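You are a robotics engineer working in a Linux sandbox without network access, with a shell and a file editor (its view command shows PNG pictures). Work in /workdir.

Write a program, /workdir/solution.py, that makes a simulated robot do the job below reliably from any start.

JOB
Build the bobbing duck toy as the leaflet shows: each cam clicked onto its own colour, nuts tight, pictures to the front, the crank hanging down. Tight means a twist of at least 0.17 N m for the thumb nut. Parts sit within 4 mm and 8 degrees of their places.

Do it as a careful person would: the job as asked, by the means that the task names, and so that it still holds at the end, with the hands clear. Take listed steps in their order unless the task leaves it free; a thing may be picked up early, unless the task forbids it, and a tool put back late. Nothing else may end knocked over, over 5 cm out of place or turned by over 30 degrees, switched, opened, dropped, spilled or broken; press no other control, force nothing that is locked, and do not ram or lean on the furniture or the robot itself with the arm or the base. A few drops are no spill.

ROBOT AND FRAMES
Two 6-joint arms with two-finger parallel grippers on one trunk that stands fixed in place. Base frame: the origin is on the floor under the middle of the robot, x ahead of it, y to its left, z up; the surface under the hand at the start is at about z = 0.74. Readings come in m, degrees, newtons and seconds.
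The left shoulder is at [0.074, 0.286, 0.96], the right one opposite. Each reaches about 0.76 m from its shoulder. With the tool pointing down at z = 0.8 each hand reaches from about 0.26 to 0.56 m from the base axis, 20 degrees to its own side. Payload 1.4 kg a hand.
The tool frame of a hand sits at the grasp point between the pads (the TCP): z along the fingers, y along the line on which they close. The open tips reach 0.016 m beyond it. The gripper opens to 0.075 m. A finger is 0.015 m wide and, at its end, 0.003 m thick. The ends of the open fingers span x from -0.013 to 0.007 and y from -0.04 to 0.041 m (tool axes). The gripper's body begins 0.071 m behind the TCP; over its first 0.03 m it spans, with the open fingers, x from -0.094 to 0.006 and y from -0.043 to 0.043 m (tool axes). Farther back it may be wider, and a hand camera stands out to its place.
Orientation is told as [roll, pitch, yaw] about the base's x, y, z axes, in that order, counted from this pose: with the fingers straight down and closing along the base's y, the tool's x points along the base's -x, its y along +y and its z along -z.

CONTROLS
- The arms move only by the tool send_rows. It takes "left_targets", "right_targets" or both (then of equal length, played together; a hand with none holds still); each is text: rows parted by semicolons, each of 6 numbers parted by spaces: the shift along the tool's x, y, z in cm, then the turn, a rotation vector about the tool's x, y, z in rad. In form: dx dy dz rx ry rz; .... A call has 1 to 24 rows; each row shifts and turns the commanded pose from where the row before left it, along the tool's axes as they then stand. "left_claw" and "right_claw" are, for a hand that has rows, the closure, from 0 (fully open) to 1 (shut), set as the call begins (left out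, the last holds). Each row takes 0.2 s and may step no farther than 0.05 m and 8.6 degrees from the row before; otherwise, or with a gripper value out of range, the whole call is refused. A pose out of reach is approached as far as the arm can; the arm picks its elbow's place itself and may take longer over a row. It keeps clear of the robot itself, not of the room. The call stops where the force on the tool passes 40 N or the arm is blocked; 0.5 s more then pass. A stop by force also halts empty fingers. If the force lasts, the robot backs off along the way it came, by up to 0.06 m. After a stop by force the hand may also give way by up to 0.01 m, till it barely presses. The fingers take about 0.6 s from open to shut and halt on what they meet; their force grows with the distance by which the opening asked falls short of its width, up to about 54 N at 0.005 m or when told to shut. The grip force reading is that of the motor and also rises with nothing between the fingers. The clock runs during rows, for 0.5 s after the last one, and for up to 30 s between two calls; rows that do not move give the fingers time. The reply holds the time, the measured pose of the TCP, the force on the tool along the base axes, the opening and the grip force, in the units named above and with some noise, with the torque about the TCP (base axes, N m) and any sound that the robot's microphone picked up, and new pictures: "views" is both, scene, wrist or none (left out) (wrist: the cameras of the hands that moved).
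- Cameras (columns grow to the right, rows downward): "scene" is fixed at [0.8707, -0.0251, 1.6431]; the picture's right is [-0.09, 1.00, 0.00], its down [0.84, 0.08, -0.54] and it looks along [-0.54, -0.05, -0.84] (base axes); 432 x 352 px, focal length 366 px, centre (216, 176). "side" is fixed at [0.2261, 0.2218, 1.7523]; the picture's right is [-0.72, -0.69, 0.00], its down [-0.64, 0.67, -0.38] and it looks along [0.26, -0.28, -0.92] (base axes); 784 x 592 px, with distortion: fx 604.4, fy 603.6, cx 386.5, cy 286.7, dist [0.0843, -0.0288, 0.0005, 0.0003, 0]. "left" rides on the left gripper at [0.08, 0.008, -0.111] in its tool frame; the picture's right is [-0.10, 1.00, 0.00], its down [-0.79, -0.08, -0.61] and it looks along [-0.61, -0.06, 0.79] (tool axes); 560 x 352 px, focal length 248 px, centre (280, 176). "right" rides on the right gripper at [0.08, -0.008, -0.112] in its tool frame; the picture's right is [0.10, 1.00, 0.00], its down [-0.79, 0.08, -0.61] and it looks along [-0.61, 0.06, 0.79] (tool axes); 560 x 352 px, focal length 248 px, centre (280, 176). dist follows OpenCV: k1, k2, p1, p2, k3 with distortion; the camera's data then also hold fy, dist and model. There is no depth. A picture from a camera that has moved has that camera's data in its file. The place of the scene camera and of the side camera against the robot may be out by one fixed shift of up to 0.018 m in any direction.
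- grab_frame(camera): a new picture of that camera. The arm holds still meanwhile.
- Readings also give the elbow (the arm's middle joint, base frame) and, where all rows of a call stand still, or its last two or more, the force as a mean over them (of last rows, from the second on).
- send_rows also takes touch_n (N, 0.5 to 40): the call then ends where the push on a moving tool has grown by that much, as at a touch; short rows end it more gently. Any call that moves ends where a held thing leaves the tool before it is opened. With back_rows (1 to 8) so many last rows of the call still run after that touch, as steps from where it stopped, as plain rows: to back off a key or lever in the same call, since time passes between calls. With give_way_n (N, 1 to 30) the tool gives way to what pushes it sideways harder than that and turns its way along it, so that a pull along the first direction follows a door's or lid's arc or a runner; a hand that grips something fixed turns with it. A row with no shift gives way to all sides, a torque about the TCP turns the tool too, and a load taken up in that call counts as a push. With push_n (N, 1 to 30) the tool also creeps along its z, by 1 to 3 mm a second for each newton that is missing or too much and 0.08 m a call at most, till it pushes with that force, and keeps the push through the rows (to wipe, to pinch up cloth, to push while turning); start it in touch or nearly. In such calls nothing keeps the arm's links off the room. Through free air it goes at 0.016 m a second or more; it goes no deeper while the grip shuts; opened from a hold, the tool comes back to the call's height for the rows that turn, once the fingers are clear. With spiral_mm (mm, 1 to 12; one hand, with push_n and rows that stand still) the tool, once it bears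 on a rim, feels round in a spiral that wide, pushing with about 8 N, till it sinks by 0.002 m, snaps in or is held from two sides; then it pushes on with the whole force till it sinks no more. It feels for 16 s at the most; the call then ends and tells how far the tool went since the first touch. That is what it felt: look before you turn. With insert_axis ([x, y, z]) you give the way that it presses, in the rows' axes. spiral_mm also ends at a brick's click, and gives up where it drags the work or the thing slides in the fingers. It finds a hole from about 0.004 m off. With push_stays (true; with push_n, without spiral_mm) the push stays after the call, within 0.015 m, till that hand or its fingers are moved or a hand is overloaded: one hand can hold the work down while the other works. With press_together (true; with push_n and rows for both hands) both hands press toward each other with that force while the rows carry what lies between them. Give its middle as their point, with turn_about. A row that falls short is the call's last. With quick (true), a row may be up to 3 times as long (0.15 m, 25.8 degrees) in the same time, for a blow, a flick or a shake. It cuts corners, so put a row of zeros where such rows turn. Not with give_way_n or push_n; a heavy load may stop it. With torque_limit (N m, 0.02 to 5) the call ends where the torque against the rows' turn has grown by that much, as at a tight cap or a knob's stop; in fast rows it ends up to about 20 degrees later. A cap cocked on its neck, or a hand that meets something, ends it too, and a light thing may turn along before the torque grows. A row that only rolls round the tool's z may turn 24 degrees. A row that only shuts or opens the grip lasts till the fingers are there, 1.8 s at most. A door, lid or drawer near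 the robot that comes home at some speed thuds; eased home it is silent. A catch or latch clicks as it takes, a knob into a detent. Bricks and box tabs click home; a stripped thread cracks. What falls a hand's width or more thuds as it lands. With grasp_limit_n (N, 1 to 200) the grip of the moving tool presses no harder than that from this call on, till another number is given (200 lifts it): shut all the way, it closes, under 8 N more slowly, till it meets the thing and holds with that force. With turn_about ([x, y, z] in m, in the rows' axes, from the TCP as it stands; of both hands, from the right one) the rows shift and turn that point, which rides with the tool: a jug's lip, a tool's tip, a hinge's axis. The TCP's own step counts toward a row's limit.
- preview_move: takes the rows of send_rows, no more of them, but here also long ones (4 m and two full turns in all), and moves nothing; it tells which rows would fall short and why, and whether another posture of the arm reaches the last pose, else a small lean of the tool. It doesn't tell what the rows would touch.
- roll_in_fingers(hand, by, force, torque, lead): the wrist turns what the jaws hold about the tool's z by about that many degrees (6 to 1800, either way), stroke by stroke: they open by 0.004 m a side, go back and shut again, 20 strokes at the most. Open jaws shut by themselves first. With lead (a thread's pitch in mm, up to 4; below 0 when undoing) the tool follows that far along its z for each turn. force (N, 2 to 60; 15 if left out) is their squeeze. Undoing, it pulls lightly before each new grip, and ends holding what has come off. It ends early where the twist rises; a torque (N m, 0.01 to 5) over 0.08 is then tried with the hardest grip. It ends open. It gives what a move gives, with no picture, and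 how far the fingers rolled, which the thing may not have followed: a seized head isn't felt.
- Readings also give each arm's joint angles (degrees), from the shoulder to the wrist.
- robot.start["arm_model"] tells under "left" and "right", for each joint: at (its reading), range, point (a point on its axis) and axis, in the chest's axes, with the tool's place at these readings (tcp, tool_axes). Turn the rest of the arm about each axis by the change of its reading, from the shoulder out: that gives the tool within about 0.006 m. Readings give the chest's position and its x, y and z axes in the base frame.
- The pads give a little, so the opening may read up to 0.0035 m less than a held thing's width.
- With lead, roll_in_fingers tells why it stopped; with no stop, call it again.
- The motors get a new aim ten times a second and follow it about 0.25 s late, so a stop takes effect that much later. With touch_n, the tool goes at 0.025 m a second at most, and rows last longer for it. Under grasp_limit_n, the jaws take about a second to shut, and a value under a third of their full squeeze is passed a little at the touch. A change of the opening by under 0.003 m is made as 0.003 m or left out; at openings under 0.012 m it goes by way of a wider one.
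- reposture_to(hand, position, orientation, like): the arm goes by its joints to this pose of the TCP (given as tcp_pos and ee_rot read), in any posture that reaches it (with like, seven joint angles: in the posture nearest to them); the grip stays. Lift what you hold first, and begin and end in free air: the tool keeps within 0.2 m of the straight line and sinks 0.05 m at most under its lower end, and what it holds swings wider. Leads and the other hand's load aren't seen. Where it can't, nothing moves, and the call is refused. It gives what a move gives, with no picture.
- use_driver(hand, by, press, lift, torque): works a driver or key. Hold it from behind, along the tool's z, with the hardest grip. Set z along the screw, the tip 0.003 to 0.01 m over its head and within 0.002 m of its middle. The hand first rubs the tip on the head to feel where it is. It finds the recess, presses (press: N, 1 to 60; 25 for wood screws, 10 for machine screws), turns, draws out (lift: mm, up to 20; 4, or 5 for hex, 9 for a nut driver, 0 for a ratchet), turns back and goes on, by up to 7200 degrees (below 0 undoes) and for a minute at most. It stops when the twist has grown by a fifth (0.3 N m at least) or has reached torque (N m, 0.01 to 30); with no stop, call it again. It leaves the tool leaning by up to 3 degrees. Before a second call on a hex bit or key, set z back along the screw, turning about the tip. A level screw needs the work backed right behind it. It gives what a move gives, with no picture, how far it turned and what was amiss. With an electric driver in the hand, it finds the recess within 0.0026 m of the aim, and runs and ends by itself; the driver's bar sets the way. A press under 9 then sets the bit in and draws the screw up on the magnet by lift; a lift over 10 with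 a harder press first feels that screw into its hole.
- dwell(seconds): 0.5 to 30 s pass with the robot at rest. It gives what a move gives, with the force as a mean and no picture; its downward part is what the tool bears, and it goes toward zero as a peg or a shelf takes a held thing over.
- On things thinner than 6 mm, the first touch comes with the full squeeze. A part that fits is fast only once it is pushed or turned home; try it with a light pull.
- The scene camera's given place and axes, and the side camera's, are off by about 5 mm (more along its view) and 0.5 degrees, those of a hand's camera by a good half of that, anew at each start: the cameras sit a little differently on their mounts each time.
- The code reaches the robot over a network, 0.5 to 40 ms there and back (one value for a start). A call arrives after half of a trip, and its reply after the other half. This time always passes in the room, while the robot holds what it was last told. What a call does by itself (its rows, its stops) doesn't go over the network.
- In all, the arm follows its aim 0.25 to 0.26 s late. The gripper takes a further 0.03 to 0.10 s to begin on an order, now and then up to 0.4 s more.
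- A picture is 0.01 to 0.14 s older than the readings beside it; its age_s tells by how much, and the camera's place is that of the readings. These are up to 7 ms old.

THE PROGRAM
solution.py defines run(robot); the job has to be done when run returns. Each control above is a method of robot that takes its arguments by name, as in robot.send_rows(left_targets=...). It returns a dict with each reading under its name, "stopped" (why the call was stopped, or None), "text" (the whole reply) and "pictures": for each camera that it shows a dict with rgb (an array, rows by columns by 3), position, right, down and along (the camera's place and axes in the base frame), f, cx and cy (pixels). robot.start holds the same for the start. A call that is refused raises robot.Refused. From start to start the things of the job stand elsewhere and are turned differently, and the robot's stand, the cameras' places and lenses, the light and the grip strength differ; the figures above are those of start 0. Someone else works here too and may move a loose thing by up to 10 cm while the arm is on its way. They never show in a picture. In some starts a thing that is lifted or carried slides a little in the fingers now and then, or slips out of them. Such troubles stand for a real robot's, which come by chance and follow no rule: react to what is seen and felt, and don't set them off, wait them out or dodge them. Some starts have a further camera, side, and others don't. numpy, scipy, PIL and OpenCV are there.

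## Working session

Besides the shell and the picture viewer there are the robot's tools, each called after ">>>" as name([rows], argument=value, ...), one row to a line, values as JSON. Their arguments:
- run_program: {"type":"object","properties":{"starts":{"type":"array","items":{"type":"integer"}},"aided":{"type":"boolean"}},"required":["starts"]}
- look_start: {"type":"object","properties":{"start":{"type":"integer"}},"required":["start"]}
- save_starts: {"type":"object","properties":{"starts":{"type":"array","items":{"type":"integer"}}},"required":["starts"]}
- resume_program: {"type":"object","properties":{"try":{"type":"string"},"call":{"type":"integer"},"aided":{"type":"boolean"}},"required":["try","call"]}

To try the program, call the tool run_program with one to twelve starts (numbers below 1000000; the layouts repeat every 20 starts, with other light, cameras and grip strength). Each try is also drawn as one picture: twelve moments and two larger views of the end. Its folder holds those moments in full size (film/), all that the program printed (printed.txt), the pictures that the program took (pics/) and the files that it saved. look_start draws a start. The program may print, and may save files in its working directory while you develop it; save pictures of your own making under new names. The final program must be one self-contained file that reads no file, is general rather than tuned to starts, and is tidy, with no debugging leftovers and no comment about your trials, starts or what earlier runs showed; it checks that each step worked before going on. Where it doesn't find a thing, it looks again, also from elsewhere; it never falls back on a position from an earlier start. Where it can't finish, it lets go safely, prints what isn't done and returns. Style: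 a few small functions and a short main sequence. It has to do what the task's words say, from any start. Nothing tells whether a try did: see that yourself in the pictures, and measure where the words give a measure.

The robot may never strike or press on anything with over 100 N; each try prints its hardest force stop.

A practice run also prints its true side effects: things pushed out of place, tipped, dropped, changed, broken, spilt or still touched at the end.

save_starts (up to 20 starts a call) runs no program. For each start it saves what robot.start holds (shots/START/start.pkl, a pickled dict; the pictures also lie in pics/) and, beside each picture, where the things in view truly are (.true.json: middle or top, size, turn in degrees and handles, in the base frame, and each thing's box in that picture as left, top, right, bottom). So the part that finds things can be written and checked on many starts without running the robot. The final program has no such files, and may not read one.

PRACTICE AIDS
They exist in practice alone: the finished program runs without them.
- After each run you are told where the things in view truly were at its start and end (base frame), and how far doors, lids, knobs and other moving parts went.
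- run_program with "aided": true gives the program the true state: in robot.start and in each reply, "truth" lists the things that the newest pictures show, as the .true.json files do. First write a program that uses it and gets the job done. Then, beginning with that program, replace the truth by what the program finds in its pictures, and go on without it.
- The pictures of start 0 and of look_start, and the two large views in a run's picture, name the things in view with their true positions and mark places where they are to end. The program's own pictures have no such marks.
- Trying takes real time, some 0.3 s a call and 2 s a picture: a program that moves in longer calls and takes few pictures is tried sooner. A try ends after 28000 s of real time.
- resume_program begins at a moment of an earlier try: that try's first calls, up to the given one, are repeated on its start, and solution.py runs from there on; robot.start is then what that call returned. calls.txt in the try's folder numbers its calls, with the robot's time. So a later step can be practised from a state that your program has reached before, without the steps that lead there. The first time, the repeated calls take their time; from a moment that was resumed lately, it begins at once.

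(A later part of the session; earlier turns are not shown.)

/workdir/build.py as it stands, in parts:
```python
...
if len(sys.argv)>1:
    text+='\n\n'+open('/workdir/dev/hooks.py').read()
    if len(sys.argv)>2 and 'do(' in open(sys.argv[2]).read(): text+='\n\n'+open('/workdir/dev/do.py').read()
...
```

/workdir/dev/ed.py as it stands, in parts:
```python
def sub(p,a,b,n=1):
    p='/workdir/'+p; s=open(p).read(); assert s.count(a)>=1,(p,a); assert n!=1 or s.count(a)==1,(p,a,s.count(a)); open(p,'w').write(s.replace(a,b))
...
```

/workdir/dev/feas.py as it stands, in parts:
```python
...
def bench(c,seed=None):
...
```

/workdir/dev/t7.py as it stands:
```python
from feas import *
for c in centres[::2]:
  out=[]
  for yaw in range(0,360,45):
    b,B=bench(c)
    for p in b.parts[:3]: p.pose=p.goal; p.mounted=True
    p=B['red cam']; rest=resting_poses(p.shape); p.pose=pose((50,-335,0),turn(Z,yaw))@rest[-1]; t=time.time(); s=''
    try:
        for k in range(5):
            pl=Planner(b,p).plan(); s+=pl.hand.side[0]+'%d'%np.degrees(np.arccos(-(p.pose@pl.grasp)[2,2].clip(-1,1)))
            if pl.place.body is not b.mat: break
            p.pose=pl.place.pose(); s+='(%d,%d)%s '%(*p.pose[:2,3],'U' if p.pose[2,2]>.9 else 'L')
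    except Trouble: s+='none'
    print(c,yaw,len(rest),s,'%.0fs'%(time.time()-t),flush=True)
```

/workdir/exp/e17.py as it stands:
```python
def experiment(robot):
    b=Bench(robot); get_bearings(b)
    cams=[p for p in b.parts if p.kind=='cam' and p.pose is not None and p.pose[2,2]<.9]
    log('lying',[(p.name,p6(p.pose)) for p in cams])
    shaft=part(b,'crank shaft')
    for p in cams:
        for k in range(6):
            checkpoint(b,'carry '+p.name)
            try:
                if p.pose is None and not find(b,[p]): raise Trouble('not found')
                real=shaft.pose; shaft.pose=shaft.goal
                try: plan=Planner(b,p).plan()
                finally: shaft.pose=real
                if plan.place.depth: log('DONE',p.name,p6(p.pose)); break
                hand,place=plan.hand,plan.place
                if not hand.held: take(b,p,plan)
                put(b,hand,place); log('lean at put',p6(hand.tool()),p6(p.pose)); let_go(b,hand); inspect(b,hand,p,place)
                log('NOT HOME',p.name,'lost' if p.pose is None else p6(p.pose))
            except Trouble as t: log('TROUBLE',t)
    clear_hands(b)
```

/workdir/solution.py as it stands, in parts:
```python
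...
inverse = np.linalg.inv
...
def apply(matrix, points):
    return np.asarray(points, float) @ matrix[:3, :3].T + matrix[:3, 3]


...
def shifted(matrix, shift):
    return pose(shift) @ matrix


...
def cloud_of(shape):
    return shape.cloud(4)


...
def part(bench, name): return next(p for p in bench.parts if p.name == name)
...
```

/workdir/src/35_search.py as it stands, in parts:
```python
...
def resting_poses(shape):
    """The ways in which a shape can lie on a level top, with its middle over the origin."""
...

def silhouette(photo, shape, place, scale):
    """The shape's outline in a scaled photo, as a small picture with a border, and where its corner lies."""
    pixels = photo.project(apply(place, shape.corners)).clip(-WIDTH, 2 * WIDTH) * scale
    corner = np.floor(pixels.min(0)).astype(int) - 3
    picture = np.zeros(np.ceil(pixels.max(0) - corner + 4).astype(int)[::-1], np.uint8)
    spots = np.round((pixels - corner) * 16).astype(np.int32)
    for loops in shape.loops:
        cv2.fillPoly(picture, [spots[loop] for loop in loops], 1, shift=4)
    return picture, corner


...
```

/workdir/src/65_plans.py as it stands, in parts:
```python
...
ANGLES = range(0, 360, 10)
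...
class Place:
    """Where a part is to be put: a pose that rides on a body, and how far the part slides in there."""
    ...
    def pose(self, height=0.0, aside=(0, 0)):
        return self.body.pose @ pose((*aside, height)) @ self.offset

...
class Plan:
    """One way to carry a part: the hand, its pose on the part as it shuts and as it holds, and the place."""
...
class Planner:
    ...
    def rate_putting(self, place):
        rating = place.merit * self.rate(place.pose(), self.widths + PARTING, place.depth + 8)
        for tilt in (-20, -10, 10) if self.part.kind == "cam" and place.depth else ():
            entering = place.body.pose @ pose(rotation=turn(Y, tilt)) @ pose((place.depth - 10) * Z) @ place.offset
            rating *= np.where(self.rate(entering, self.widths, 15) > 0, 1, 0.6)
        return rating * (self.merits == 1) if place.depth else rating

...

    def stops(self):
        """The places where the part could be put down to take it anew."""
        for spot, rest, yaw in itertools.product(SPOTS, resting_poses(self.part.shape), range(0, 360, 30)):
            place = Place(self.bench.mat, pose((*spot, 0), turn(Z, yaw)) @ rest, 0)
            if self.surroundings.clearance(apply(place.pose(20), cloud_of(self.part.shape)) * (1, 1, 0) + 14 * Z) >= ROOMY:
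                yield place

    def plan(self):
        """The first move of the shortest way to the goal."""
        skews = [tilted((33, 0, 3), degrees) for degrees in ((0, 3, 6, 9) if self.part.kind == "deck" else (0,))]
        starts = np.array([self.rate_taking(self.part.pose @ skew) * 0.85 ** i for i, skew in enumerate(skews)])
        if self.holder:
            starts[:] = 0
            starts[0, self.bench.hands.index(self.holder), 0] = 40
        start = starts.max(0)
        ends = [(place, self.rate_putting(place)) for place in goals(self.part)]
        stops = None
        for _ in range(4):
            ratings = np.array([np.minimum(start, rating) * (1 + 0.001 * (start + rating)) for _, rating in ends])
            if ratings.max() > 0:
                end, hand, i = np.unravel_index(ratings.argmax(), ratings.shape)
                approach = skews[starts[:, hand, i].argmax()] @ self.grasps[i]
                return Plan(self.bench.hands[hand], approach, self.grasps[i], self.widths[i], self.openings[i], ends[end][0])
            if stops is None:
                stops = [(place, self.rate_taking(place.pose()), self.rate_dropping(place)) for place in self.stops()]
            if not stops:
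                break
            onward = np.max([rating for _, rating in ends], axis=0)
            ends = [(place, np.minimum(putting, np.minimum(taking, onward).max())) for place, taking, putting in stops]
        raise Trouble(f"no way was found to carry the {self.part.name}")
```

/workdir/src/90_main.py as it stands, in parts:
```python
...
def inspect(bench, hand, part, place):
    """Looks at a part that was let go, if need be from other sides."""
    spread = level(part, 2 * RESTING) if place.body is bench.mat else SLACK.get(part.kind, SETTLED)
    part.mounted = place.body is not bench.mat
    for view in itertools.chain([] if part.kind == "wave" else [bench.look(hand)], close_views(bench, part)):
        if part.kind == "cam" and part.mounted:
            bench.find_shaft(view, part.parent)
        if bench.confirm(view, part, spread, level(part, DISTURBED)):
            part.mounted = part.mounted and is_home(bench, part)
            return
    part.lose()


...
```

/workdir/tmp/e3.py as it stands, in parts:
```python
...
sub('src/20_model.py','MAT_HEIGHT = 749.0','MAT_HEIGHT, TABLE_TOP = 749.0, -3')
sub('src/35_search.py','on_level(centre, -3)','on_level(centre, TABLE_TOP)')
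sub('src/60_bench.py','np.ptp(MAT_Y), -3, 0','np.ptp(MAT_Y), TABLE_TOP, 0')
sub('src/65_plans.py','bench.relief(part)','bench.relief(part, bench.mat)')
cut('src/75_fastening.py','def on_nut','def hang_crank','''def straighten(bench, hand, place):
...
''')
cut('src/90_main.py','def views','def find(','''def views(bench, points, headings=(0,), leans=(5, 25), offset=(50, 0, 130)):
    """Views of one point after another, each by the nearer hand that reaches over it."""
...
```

```bash
cd /workdir; cat > tmp/e4.py <<'EOF'
import sys; sys.path.insert(0,'/workdir/dev')
from ed import *
sub('src/65_plans.py','''    def stops(self):''','''    def leaning(self, place, hand, i):
        """A place on the mat, leaning as far as a grasp needs it to."""
        ratings = self.rate_putting(place)[hand]
        near = i - i % len(ANGLES) + (i + np.array([0, 1, -1])) % len(ANGLES)
        offset = place.offset @ self.grasps[near[np.argmax(ratings[near] * (1, 0.5, 0.5))]] @ inverse(self.grasps[i])
        return Place(place.body, shifted(offset, -apply(offset, self.part.shape.corners)[:, 2].min() * Z), 0)

    def stops(self):''')
sub('src/65_plans.py','''                return Plan(self.bench.hands[hand], approach, self.grasps[i], self.widths[i], self.openings[i], ends[end][0])
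''','''                place = ends[end][0] if stops is None else self.leaning(ends[end][0], hand, i)
                return Plan(self.bench.hands[hand], approach, self.grasps[i], self.widths[i], self.openings[i], place)
''')
sub('src/35_search.py','''def silhouette(''','''def settled(shape, place):
    """The pose in which a shape comes to rest when it is let go on the mat."""
    rest = max(resting_poses(shape), key=lambda rest: rest[2, :3] @ place[2, :3])
    swing = Rotation.align_vectors([Z], [place[:3, :3] @ rest[2, :3]])[0].as_matrix()
    middle = cloud_of(shape).mean(0)
    return pose((*apply(place, middle)[:2], apply(rest, middle)[2]), swing @ place[:3, :3]) @ pose(-middle)


def silhouette(''')
sub('src/90_main.py','''    part.mounted = place.body is not bench.mat
''','''    part.mounted = place.body is not bench.mat
    if not part.mounted:
        part.pose = settled(part.shape, part.pose)
''')
sub('dev/t7.py',"p.pose=pl.place.pose(); s+=","s+='/%d'%np.degrees(np.arccos(-(pl.place.pose()@pl.grasp)[2,2].clip(-1,1))); p.pose=settled(p.shape,pl.place.pose()); s+=")
sub('dev/t7.py','centres[::2]','centres[1:2]')
EOF
python3 tmp/e4.py; timeout 500 python3 dev/t7.py; python3 build.py dev exp/e17.py; python3 -c "import runpy; runpy.run_path('solution.py')"
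```

```text
(359, -60) 0 4 r30/50(-90,-164)U r20 8s
(359, -60) 45 4 r19/10(-90,-171)L r0/10(-96,-161)L r30/50(-90,-164)U r20 27s
(359, -60) 90 4 r0/0(-90,-171)L r0/10(-96,-161)L r30/50(-90,-164)U r20 26s
(359, -60) 135 4 r30/50(-90,-164)U r20 9s
(359, -60) 180 4 r39/50(-90,-165)U r20 9s
(359, -60) 225 4 r20/20(-90,-171)L r0/10(-96,-161)L r30/50(-90,-164)U r20 26s
(359, -60) 270 4 r0/10(-96,-161)L r30/50(-90,-164)U r20 18s
(359, -60) 315 4 r9/10(-90,-171)L r0/10(-96,-161)L r30/50(-90,-164)U r20 26s
2190 lines
```

>>> run_program(starts=[3,4,8,12,14,15,18,19])

```text
start 3: the program ran to its end; ended at 58 s after 11 calls; force stops 0; side effects: none; picture: runs/037_start3/film.png
truly, at the start (base frame, m): side cheek middle [0.484, 0.41, 0.792], turned -90.0 degrees; side cheek middle [0.484, 0.31, 0.792], turned -90.0 degrees; crankshaft middle [0.479, 0.09, 0.778], turned -90.0 degrees; pond deck middle [0.224, 0.09, 0.757], turned -90.0 degrees; push rod middle [0.484, -0.12, 0.789], turned -90.0 degrees; rod duck middle [0.324, -0.109, 0.765], turned -90.0 degrees; push rod middle [0.484, -0.18, 0.789], turned -90.0 degrees; rod duck middle [0.341, -0.182, 0.765], turned -36.0 degrees; push rod middle [0.484, -0.24, 0.789], turned -90.0 degrees; rod duck middle [0.314, -0.243, 0.765], turned 145.0 degrees; teal wave crest middle [0.349, 0.38, 0.767], turned -90.0 degrees; blue wave crest middle [0.414, 0.38, 0.772], turned -90.0 degrees; bulrush middle [0.279, 0.425, 0.793], turned -90.0 degrees; bulrush middle [0.279, 0.295, 0.793], turned -90.0 degrees; card frog middle [0.279, 0.36, 0.774], turned -90.0 degrees; red cam middle [0.409, -0.245, 0.765], turned -90.0 degrees
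truly, at the end (base frame, m): side cheek middle [0.484, 0.41, 0.792], turned -90.0 degrees; side cheek middle [0.484, 0.31, 0.792], turned -90.0 degrees; crankshaft middle [0.479, 0.09, 0.778], turned -90.0 degrees; pond deck middle [0.224, 0.09, 0.757], turned -90.0 degrees; push rod middle [0.484, -0.12, 0.789], turned -90.0 degrees; rod duck middle [0.324, -0.109, 0.765], turned -90.0 degrees; push rod middle [0.484, -0.18, 0.789], turned -90.0 degrees; rod duck middle [0.341, -0.182, 0.765], turned -36.0 degrees; push rod middle [0.484, -0.24, 0.789], turned -90.0 degrees; rod duck middle [0.314, -0.243, 0.765], turned 145.0 degrees; teal wave crest middle [0.349, 0.38, 0.767], turned -90.0 degrees; blue wave crest middle [0.414, 0.38, 0.772], turned -90.0 degrees; bulrush middle [0.279, 0.425, 0.793], turned -90.0 degrees; bulrush middle [0.279, 0.295, 0.793], turned -90.0 degrees; card frog middle [0.279, 0.36, 0.774], turned -90.0 degrees; red cam middle [0.409, -0.245, 0.765], turned -90.0 degrees

start 4: the program ran to its end; ended at 86 s after 34 calls; force stops 0; side effects: none; picture: runs/037_start4/film.png
truly, at the start (base frame, m): side cheek middle [0.484, 0.26, 0.792], turned -90.0 degrees; side cheek middle [0.484, 0.16, 0.792], turned -90.0 degrees; crankshaft middle [0.479, -0.06, 0.778], turned -90.0 degrees; pond deck middle [0.224, -0.06, 0.757], turned -90.0 degrees; push rod middle [0.484, -0.27, 0.789], turned -90.0 degrees; rod duck middle [0.324, -0.259, 0.765], turned -90.0 degrees; push rod middle [0.484, -0.33, 0.789], turned -90.0 degrees; rod duck middle [0.304, -0.331, 0.765], turned -90.0 degrees; push rod middle [0.484, -0.39, 0.789], turned -90.0 degrees; rod duck middle [0.324, -0.403, 0.765], turned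 -90.0 degrees; teal wave crest middle [0.349, 0.23, 0.767], turned -90.0 degrees; blue wave crest middle [0.414, 0.23, 0.772], turned -90.0 degrees; bulrush middle [0.279, 0.275, 0.793], turned -90.0 degrees; bulrush middle [0.279, 0.145, 0.793], turned -90.0 degrees; card frog middle [0.279, 0.21, 0.774], turned -90.0 degrees; red cam middle [0.409, -0.395, 0.765], turned -90.0 degrees
truly, at the end (base frame, m): side cheek middle [0.484, 0.26, 0.792], turned -90.0 degrees; side cheek middle [0.484, 0.16, 0.792], turned -90.0 degrees; crankshaft middle [0.479, -0.06, 0.778], turned -90.0 degrees; pond deck middle [0.224, -0.06, 0.757], turned -90.0 degrees; push rod middle [0.484, -0.27, 0.789], turned -90.0 degrees; rod duck middle [0.324, -0.259, 0.765], turned -90.0 degrees; push rod middle [0.484, -0.33, 0.789], turned -90.0 degrees; rod duck middle [0.304, -0.331, 0.765], turned -90.0 degrees; push rod middle [0.484, -0.39, 0.789], turned -90.0 degrees; rod duck middle [0.324, -0.403, 0.765], turned -90.0 degrees; teal wave crest middle [0.349, 0.23, 0.767], turned -90.0 degrees; blue wave crest middle [0.414, 0.23, 0.772], turned -90.0 degrees; bulrush middle [0.279, 0.275, 0.793], turned -90.0 degrees; bulrush middle [0.279, 0.145, 0.793], turned -90.0 degrees; card frog middle [0.279, 0.21, 0.774], turned -90.0 degrees; red cam middle [0.409, -0.395, 0.765], turned -90.0 degrees

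start 8: the program ran to its end; ended at 131 s after 53 calls; force stops 0; side effects: none; picture: runs/037_start8/film.png
truly, at the start (base frame, m): side cheek middle [0.534, 0.26, 0.792], turned -90.0 degrees; side cheek middle [0.534, 0.16, 0.792], turned -90.0 degrees; crankshaft middle [0.529, -0.061, 0.778], turned -90.0 degrees; pond deck middle [0.274, -0.06, 0.757], turned -90.0 degrees; push rod middle [0.534, -0.27, 0.789], turned -90.0 degrees; rod duck middle [0.374, -0.259, 0.765], turned -90.0 degrees; push rod middle [0.534, -0.33, 0.789], turned -90.0 degrees; rod duck middle [0.354, -0.331, 0.765], turned -90.0 degrees; push rod middle [0.534, -0.39, 0.789], turned -90.0 degrees; rod duck middle [0.374, -0.403, 0.765], turned -90.0 degrees; teal wave crest middle [0.399, 0.23, 0.767], turned -90.0 degrees; blue wave crest middle [0.464, 0.23, 0.772], turned -90.0 degrees; bulrush middle [0.329, 0.275, 0.793], turned -90.0 degrees; bulrush middle [0.329, 0.145, 0.793], turned -90.0 degrees; card frog middle [0.329, 0.21, 0.774], turned -90.0 degrees; red cam middle [0.459, -0.395, 0.765], turned -90.0 degrees
truly, at the end (base frame, m): side cheek middle [0.534, 0.26, 0.792], turned -90.0 degrees; side cheek middle [0.534, 0.16, 0.792], turned -90.0 degrees; crankshaft middle [0.529, -0.06, 0.778], turned -90.0 degrees; pond deck middle [0.274, -0.06, 0.757], turned -90.0 degrees; push rod middle [0.534, -0.27, 0.789], turned -90.0 degrees; rod duck middle [0.374, -0.259, 0.765], turned -90.0 degrees; push rod middle [0.534, -0.33, 0.789], turned -90.0 degrees; rod duck middle [0.354, -0.331, 0.765], turned -90.0 degrees; push rod middle [0.534, -0.39, 0.789], turned -90.0 degrees; rod duck middle [0.374, -0.403, 0.765], turned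 -90.0 degrees; teal wave crest middle [0.399, 0.23, 0.767], turned -90.0 degrees; blue wave crest middle [0.464, 0.23, 0.772], turned -90.0 degrees; bulrush middle [0.329, 0.275, 0.793], turned -90.0 degrees; bulrush middle [0.329, 0.145, 0.793], turned -90.0 degrees; card frog middle [0.329, 0.21, 0.774], turned -90.0 degrees; red cam middle [0.459, -0.395, 0.765], turned -90.0 degrees

start 12: the program ran to its end; ended at 168 s after 80 calls; force stops 0; side effects: none; picture: runs/037_start12/film.png
truly, at the start (base frame, m): side cheek middle [0.484, 0.26, 0.792], turned -90.0 degrees; side cheek middle [0.484, 0.16, 0.792], turned -90.0 degrees; crankshaft middle [0.479, -0.061, 0.778], turned -90.0 degrees; pond deck middle [0.224, -0.06, 0.757], turned -90.0 degrees; push rod middle [0.484, -0.27, 0.789], turned -90.0 degrees; rod duck middle [0.324, -0.259, 0.765], turned -90.0 degrees; push rod middle [0.484, -0.33, 0.789], turned -90.0 degrees; rod duck middle [0.304, -0.331, 0.765], turned -90.0 degrees; push rod middle [0.484, -0.39, 0.789], turned -90.0 degrees; rod duck middle [0.324, -0.403, 0.765], turned -90.0 degrees; teal wave crest middle [0.349, 0.23, 0.767], turned -90.0 degrees; blue wave crest middle [0.414, 0.23, 0.772], turned -90.0 degrees; bulrush middle [0.279, 0.275, 0.793], turned -90.0 degrees; bulrush middle [0.279, 0.145, 0.793], turned -90.0 degrees; card frog middle [0.279, 0.21, 0.774], turned -90.0 degrees; red cam middle [0.402, -0.409, 0.754], turned 160.0 degrees
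truly, at the end (base frame, m): side cheek middle [0.484, 0.26, 0.792], turned -90.0 degrees; side cheek middle [0.484, 0.16, 0.792], turned -90.0 degrees; crankshaft middle [0.479, -0.06, 0.778], turned -90.0 degrees; pond deck middle [0.224, -0.06, 0.757], turned -90.0 degrees; push rod middle [0.484, -0.27, 0.789], turned -90.0 degrees; rod duck middle [0.323, -0.262, 0.765], turned -89.0 degrees; push rod middle [0.484, -0.33, 0.789], turned -90.0 degrees; rod duck middle [0.304, -0.331, 0.765], turned -90.0 degrees; push rod middle [0.484, -0.39, 0.789], turned -90.0 degrees; rod duck middle [0.324, -0.403, 0.765], turned -90.0 degrees; teal wave crest middle [0.349, 0.23, 0.767], turned -90.0 degrees; blue wave crest middle [0.414, 0.23, 0.772], turned -90.0 degrees; bulrush middle [0.279, 0.275, 0.793], turned -90.0 degrees; bulrush middle [0.279, 0.145, 0.793], turned -90.0 degrees; card frog middle [0.279, 0.21, 0.774], turned -90.0 degrees; red cam middle [0.269, -0.228, 0.765], turned -90.0 degrees

start 14: the program ran to its end; ended at 71 s after 13 calls; force stops 0; side effects: none; picture: runs/037_start14/film.png
truly, at the start (base frame, m): side cheek middle [0.484, 0.26, 0.792], turned -90.0 degrees; side cheek middle [0.484, 0.16, 0.792], turned -90.0 degrees; crankshaft middle [0.479, -0.061, 0.778], turned -90.0 degrees; pond deck middle [0.224, -0.06, 0.757], turned -90.0 degrees; push rod middle [0.484, -0.27, 0.789], turned -90.0 degrees; rod duck middle [0.324, -0.259, 0.765], turned -90.0 degrees; push rod middle [0.484, -0.33, 0.789], turned -90.0 degrees; rod duck middle [0.326, -0.335, 0.765], turned -135.0 degrees; push rod middle [0.484, -0.39, 0.789], turned -90.0 degrees; rod duck middle [0.324, -0.403, 0.765],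 turned -90.0 degrees; teal wave crest middle [0.349, 0.23, 0.767], turned -90.0 degrees; blue wave crest middle [0.414, 0.23, 0.772], turned -90.0 degrees; bulrush middle [0.279, 0.275, 0.793], turned -90.0 degrees; bulrush middle [0.279, 0.145, 0.793], turned -90.0 degrees; card frog middle [0.279, 0.21, 0.774], turned -90.0 degrees; red cam middle [0.423, -0.409, 0.754], turned -70.0 degrees
truly, at the end (base frame, m): side cheek middle [0.484, 0.26, 0.792], turned -90.0 degrees; side cheek middle [0.484, 0.16, 0.792], turned -90.0 degrees; crankshaft middle [0.479, -0.061, 0.778], turned -90.0 degrees; pond deck middle [0.224, -0.06, 0.757], turned -90.0 degrees; push rod middle [0.484, -0.27, 0.789], turned -90.0 degrees; rod duck middle [0.324, -0.259, 0.765], turned -90.0 degrees; push rod middle [0.484, -0.33, 0.789], turned -90.0 degrees; rod duck middle [0.326, -0.335, 0.765], turned -135.0 degrees; push rod middle [0.484, -0.39, 0.789], turned -90.0 degrees; rod duck middle [0.324, -0.403, 0.765], turned -90.0 degrees; teal wave crest middle [0.349, 0.23, 0.767], turned -90.0 degrees; blue wave crest middle [0.414, 0.23, 0.772], turned -90.0 degrees; bulrush middle [0.279, 0.275, 0.793], turned -90.0 degrees; bulrush middle [0.279, 0.145, 0.793], turned -90.0 degrees; card frog middle [0.279, 0.21, 0.774], turned -90.0 degrees; red cam middle [0.423, -0.409, 0.754], turned -70.0 degrees

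start 15: the program ran to its end; ended at 87 s after 37 calls; force stops 0; side effects: none; picture: runs/037_start15/film.png
truly, at the start (base frame, m): side cheek middle [0.584, 0.31, 0.792], turned -90.0 degrees; side cheek middle [0.584, 0.21, 0.792], turned -90.0 degrees; crankshaft middle [0.579, -0.011, 0.778], turned -90.0 degrees; pond deck middle [0.324, -0.01, 0.757], turned -90.0 degrees; push rod middle [0.584, -0.22, 0.789], turned -90.0 degrees; rod duck middle [0.434, -0.224, 0.765], turned -66.0 degrees; push rod middle [0.584, -0.28, 0.789], turned -90.0 degrees; rod duck middle [0.404, -0.281, 0.765], turned -90.0 degrees; push rod middle [0.584, -0.34, 0.789], turned -90.0 degrees; rod duck middle [0.435, -0.345, 0.765], turned 105.0 degrees; teal wave crest middle [0.449, 0.28, 0.767], turned -90.0 degrees; blue wave crest middle [0.514, 0.28, 0.772], turned -90.0 degrees; bulrush middle [0.379, 0.325, 0.793], turned -90.0 degrees; bulrush middle [0.379, 0.195, 0.793], turned -90.0 degrees; card frog middle [0.379, 0.26, 0.774], turned -90.0 degrees; red cam middle [0.509, -0.345, 0.765], turned -90.0 degrees
truly, at the end (base frame, m): side cheek middle [0.584, 0.31, 0.792], turned -90.0 degrees; side cheek middle [0.584, 0.21, 0.792], turned -90.0 degrees; crankshaft middle [0.579, -0.011, 0.778], turned -90.0 degrees; pond deck middle [0.324, -0.01, 0.757], turned -90.0 degrees; push rod middle [0.584, -0.22, 0.789], turned -90.0 degrees; rod duck middle [0.434, -0.224, 0.765], turned -66.0 degrees; push rod middle [0.584, -0.28, 0.789], turned -90.0 degrees; rod duck middle [0.404, -0.281, 0.765], turned -90.0 degrees; push rod middle [0.584, -0.34, 0.789], turned -90.0 degrees; rod duck middle [0.435, -0.345, 0.765],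 turned 105.0 degrees; teal wave crest middle [0.449, 0.28, 0.767], turned -90.0 degrees; blue wave crest middle [0.514, 0.28, 0.772], turned -90.0 degrees; bulrush middle [0.379, 0.325, 0.793], turned -90.0 degrees; bulrush middle [0.379, 0.195, 0.793], turned -90.0 degrees; card frog middle [0.379, 0.26, 0.774], turned -90.0 degrees; red cam middle [0.509, -0.345, 0.765], turned -90.0 degrees

start 18: the program ran to its end; ended at 88 s after 33 calls; force stops 0; side effects: none; picture: runs/037_start18/film.png
truly, at the start (base frame, m): side cheek middle [0.534, 0.31, 0.792], turned -90.0 degrees; side cheek middle [0.534, 0.21, 0.792], turned -90.0 degrees; crankshaft middle [0.529, -0.011, 0.778], turned -90.0 degrees; pond deck middle [0.274, -0.01, 0.757], turned -90.0 degrees; push rod middle [0.534, -0.22, 0.789], turned -90.0 degrees; rod duck middle [0.374, -0.209, 0.765], turned -90.0 degrees; push rod middle [0.534, -0.28, 0.789], turned -90.0 degrees; rod duck middle [0.334, -0.288, 0.765], turned 25.0 degrees; push rod middle [0.534, -0.34, 0.789], turned -90.0 degrees; rod duck middle [0.374, -0.353, 0.765], turned -90.0 degrees; teal wave crest middle [0.399, 0.28, 0.767], turned -90.0 degrees; blue wave crest middle [0.464, 0.28, 0.772], turned -90.0 degrees; bulrush middle [0.329, 0.325, 0.793], turned -90.0 degrees; bulrush middle [0.329, 0.195, 0.793], turned -90.0 degrees; card frog middle [0.329, 0.26, 0.774], turned -90.0 degrees; red cam middle [0.475, -0.363, 0.754], turned -130.0 degrees
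truly, at the end (base frame, m): side cheek middle [0.534, 0.31, 0.792], turned -90.0 degrees; side cheek middle [0.534, 0.21, 0.792], turned -90.0 degrees; crankshaft middle [0.529, -0.01, 0.778], turned -90.0 degrees; pond deck middle [0.274, -0.01, 0.757], turned -90.0 degrees; push rod middle [0.534, -0.22, 0.789], turned -90.0 degrees; rod duck middle [0.374, -0.209, 0.765], turned -90.0 degrees; push rod middle [0.534, -0.28, 0.789], turned -90.0 degrees; rod duck middle [0.334, -0.288, 0.765], turned 25.0 degrees; push rod middle [0.534, -0.34, 0.789], turned -90.0 degrees; rod duck middle [0.374, -0.353, 0.765], turned -90.0 degrees; teal wave crest middle [0.399, 0.28, 0.767], turned -90.0 degrees; blue wave crest middle [0.464, 0.28, 0.772], turned -90.0 degrees; bulrush middle [0.329, 0.325, 0.793], turned -90.0 degrees; bulrush middle [0.329, 0.195, 0.793], turned -90.0 degrees; card frog middle [0.329, 0.26, 0.774], turned -90.0 degrees; red cam middle [0.317, -0.174, 0.754], turned -90.0 degrees

start 19: the program ran to its end; ended at 41 s after 11 calls; force stops 0; side effects: none; picture: runs/037_start19/film.png
truly, at the start (base frame, m): side cheek middle [0.484, 0.26, 0.792], turned -90.0 degrees; side cheek middle [0.484, 0.16, 0.792], turned -90.0 degrees; crankshaft middle [0.479, -0.061, 0.778], turned -90.0 degrees; pond deck middle [0.224, -0.06, 0.757], turned -90.0 degrees; push rod middle [0.484, -0.27, 0.789], turned -90.0 degrees; rod duck middle [0.312, -0.26, 0.765], turned -42.0 degrees; push rod middle [0.484, -0.33, 0.789], turned -90.0 degrees; rod duck middle [0.33, -0.325, 0.765], turned -168.0 degrees; push rod middle [0.484, -0.39, 0.789], turned -90.0 degrees; rod duck middle [0.324, -0.403, 0.765], turned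 -90.0 degrees; teal wave crest middle [0.349, 0.23, 0.767], turned -90.0 degrees; blue wave crest middle [0.414, 0.23, 0.772], turned -90.0 degrees; bulrush middle [0.279, 0.275, 0.793], turned -90.0 degrees; bulrush middle [0.279, 0.145, 0.793], turned -90.0 degrees; card frog middle [0.279, 0.21, 0.774], turned -90.0 degrees; red cam middle [0.409, -0.395, 0.765], turned -90.0 degrees
truly, at the end (base frame, m): side cheek middle [0.484, 0.26, 0.792], turned -90.0 degrees; side cheek middle [0.484, 0.16, 0.792], turned -90.0 degrees; crankshaft middle [0.479, -0.061, 0.778], turned -90.0 degrees; pond deck middle [0.224, -0.06, 0.757], turned -90.0 degrees; push rod middle [0.484, -0.27, 0.789], turned -90.0 degrees; rod duck middle [0.312, -0.26, 0.765], turned -42.0 degrees; push rod middle [0.484, -0.33, 0.789], turned -90.0 degrees; rod duck middle [0.33, -0.325, 0.765], turned -168.0 degrees; push rod middle [0.484, -0.39, 0.789], turned -90.0 degrees; rod duck middle [0.324, -0.403, 0.765], turned -90.0 degrees; teal wave crest middle [0.349, 0.23, 0.767], turned -90.0 degrees; blue wave crest middle [0.414, 0.23, 0.772], turned -90.0 degrees; bulrush middle [0.279, 0.275, 0.793], turned -90.0 degrees; bulrush middle [0.279, 0.145, 0.793], turned -90.0 degrees; card frog middle [0.279, 0.21, 0.774], turned -90.0 degrees; red cam middle [0.409, -0.395, 0.765], turned -90.0 degrees
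```

```bash
cd /workdir; for s in 3 4 8 12 14 15 18 19; do echo == $s; grep -h "lying\|take\|put\|NOT HOME\|DONE\|TROUBLE\|Error\|search.*cam (\|SOUND\|STOP" runs/037_start$s/log.txt | sed 's/-0\.0\b/0/g; s/\b0\.0\b/0/g' | cut -c1-170; done
```

```text
== 3
[10 24]    search blue cam (64.2 -288.8 5.0 | 88.7 -17.9 -17.8) 0.7s
[10 24]    search green cam (52.0 -205.0 12.3 | 0.1 0 0.1) 0.7s
[10 24]    search red cam (50.3 -335.0 9.4 | 0 0 -1.7) 0.7s
[10 24] lying [('blue cam', '(64.2 -288.8 5.0 | 88.7 -17.9 -17.8)')]
[10 24] TROUBLE no way was found to carry the blue cam
[10 24] TROUBLE no way was found to carry the blue cam
[10 24] TROUBLE no way was found to carry the blue cam
[10 24] TROUBLE no way was found to carry the blue cam
[10 24] TROUBLE no way was found to carry the blue cam
[10 24] TROUBLE no way was found to carry the blue cam
== 4
[10 23]    search blue cam (41.8 -250.1 5.0 | 35.1 -106.3 -106.3) 0.6s
[10 23]    search green cam (51.3 -205.2 12.3 | 0 -0.1 179.3) 0.6s
[10 23]    search red cam (49.0 -335.1 9.4 | 0 0 0.7) 0.6s
[10 23] lying [('blue cam', '(41.8 -250.1 5.0 | 35.1 -106.3 -106.3)')]
[10 23] take blue cam right w38 lean 20 leeway 27
[20 61] take -> width 36.3/36.3 grasp off (0.8 0 0.1 | 0 0.1 0)
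[20 61] put blue cam -> mat (-90.0 -168.4 5.0 | 90.0 0 0)
[29 76] lean at put (-91.6 -168.6 19.1 | -117.0 116.7 20.6) (-91.7 -168.6 4.8 | 89.9 0.4 -0.3)
[33 80] NOT HOME blue cam (-91.5 -169.2 5.0 | 90.0 0.2 0.2)
[33 80] DONE blue cam (-91.5 -169.2 5.0 | 90.0 0.2 0.2)
== 8
[10 23]    search blue cam (50.9 -269.8 20.5 | 0 0 3.3) 1.0s
[10 23]    search green cam (36.1 -225.3 6.0 | 13.6 120.5 120.5) 0.7s
[10 23]    search red cam (50.0 -335.1 9.4 | 0 0 -2.5) 0.7s
[10 23] lying [('green cam', '(36.1 -225.3 6.0 | 13.6 120.5 120.5)')]
[10 23] take green cam right w44 lean 0 leeway 21
[18 63] take -> width 42.5/42.5 grasp off (0.4 0 -0.5 | 0 0 0)
[18 63] put green cam -> mat (-91.8 -164.0 5.0 | 80.9 46.7 46.7)
[27 77] lean at put (-94.1 -163.8 17.7 | -46.4 -173.4 0) (-93.5 -164.3 5.5 | 81.0 46.9 46.7)
[31 81] NOT HOME green cam (-93.2 -164.3 5.0 | 80.9 46.5 46.7)
[31 81] take green cam right w44 lean 30 leeway 21
[40 105] take -> width 42.5/42.5 grasp off (-0.6 0 -0.3 | 0 -0.2 0)
[40 105] put green cam -> mat (-90.0 -165.0 13.0 | 0 15.7 179.3)
[47 118] lean at put (-89.2 -176.9 23.3 | -96.9 97.6 46.0) (-88.9 -164.4 13.3 | -0.7 15.2 179.2)
[51 123] NOT HOME green cam (-89.6 -166.2 11.9 | 0.1 0 -179.4)
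[51 123] DONE green cam (-89.6 -166.2 11.9 | 0.1 0 -179.4)
== 12
[10 24]    search blue cam (51.4 -270.2 20.5 | 0 0 0.5) 0.7s
[10 24]    search green cam (50.4 -205.4 13.3 | 0.1 0 0.5) 0.7s
[12 40]    search red cam (35.8 -346.5 5.0 | 76.8 55.8 55.8) 0.9s
[12 40] lying [('red cam', '(35.8 -346.5 5.0 | 76.8 55.8 55.8)')]
[12 40] take red cam right w36 lean 10 leeway 23
[20 63] take -> width 34.4/34.4 grasp off (0.6 0 0 | 0 0 0)
[20 63] put red cam -> mat (-90.0 -158.0 5.0 | 90.0 0 0)
[27 74] lean at put (-91.2 -161.5 20.0 | 122.1 122.5 -10.6) (-91.4 -158.4 4.9 | 90.0 0.5 0.1)
[31 79] NOT HOME red cam (-91.4 -158.1 5.0 | 89.9 0.2 0.2)
[31 79] take red cam right w36 lean 0 leeway 16
[40 100] take -> width 34.4/34.4 grasp off (-0.3 0 -0.8 | 0 -0.1 0)
[40 100] put red cam -> mat (-96.4 -161.3 9.1 | 89.7 51.8 43.5)
[52 115] lean at put (-90.4 -165.7 23.7 | -44.2 -163.7 -3.9) (-98.2 -161.4 8.9 | 89.9 52.0 43.1)
[56 119] NOT HOME red cam (-99.2 -160.8 4.9 | 81.1 46.0 46.3)
[56 119] take red cam right w36 lean 30 leeway 24
[64 140] take -> width 34.4/34.4 grasp off (0 0 1.2 | 0 0.2 0)
[64 140] put red cam -> mat (-90.0 -166.1 9.1 | 0 15.7 179.3)
[74 155] lean at put (-89.9 -176.8 22.4 | -98.0 97.3 45.4) (-89.7 -165.9 9.2 | 0.3 -15.4 -179.0)
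[78 160] NOT HOME red cam (-90.0 -167.0 8.0 | 0.4 0 -178.0)
[78 160] DONE red cam (-90.0 -167.0 8.0 | 0.4 0 -178.0)
== 14
[10 23]    search blue cam (51.0 -270.1 20.5 | 0 0 0.5) 0.5s
[10 23]    search green cam (51.4 -205.1 12.3 | 0 -0.1 179.5) 0.5s
[12 39]    search red cam (66.3 -356.2 6.0 | 21.6 -115.7 -115.8) 0.8s
[12 39] lying [('red cam', '(66.3 -356.2 6.0 | 21.6 -115.7 -115.8)')]
[12 39] TROUBLE no way was found to carry the red cam
[12 39] TROUBLE no way was found to carry the red cam
[12 39] TROUBLE no way was found to carry the red cam
[12 39] TROUBLE no way was found to carry the red cam
[12 39] TROUBLE no way was found to carry the red cam
[12 39] TROUBLE no way was found to carry the red cam
== 15
[10 22]    search blue cam (67.4 -268.4 5.0 | 39.8 102.5 102.6) 0.7s
[10 22]    search green cam (50.5 -205.3 13.3 | 0 -0.1 179.8) 0.6s
[10 22]    search red cam (49.3 -334.9 9.4 | 0 0 -0.4) 0.7s
[10 22] lying [('blue cam', '(67.4 -268.4 5.0 | 39.8 102.5 102.6)')]
[10 22] take blue cam right w38 lean 30 leeway 19
[22 63] take -> width 36.3/36.3 grasp off (1.7 0 0.8 | 0 0.1 0)
[22 63] put blue cam -> mat (-91.7 -162.1 5.0 | 29.6 -110.4 -110.4)
[31 75] lean at put (-86.5 -173.1 16.5 | -139.4 80.6 36.9) (-92.6 -162.2 4.6 | 29.8 -110.3 -110.4)
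[35 79] NOT HOME blue cam (-92.6 -161.5 5.0 | 29.4 -110.3 -110.7)
[35 79] DONE blue cam (-92.6 -161.5 5.0 | 29.4 -110.3 -110.7)
== 18
[10 24]    search blue cam (50.7 -270.2 20.5 | 0 0 -0.2) 0.6s
[10 24]    search green cam (50.7 -205.3 13.3 | 0.1 0 0.2) 0.7s
[12 39]    search red cam (61.2 -359.0 5.0 | 36.4 105.2 105.2) 0.8s
[12 39] lying [('red cam', '(61.2 -359.0 5.0 | 36.4 105.2 105.2)')]
[12 39] take red cam right w36 lean 20 leeway 20
[20 65] take -> width 34.3/34.3 grasp off (-0.4 0 -0.8 | 0 0.2 0)
[20 65] put red cam -> mat (-90.0 -172.0 5.0 | 0 127.3 127.3)
[27 75] lean at put (-91.8 -170.3 20.2 | -116.8 116.7 20.3) (-91.7 -172.0 4.6 | 0 -127.0 -127.2)
[31 80] NOT HOME red cam (-91.9 -172.1 5.0 | 0.6 -126.9 -127.1)
[31 80] DONE red cam (-91.9 -172.1 5.0 | 0.6 -126.9 -127.1)
== 19
[10 24]    search blue cam (36.7 -251.3 5.0 | 8.2 123.3 123.3) 0.6s
[10 24]    search green cam (51.9 -204.9 12.3 | 0.1 0 0.9) 0.5s
[10 24]    search red cam (49.9 -334.9 9.4 | 0 -0.1 176.9) 0.6s
[10 24] lying [('blue cam', '(36.7 -251.3 5.0 | 8.2 123.3 123.3)')]
[10 24] DONE blue cam (36.7 -251.3 5.0 | 8.2 123.3 123.3)
```

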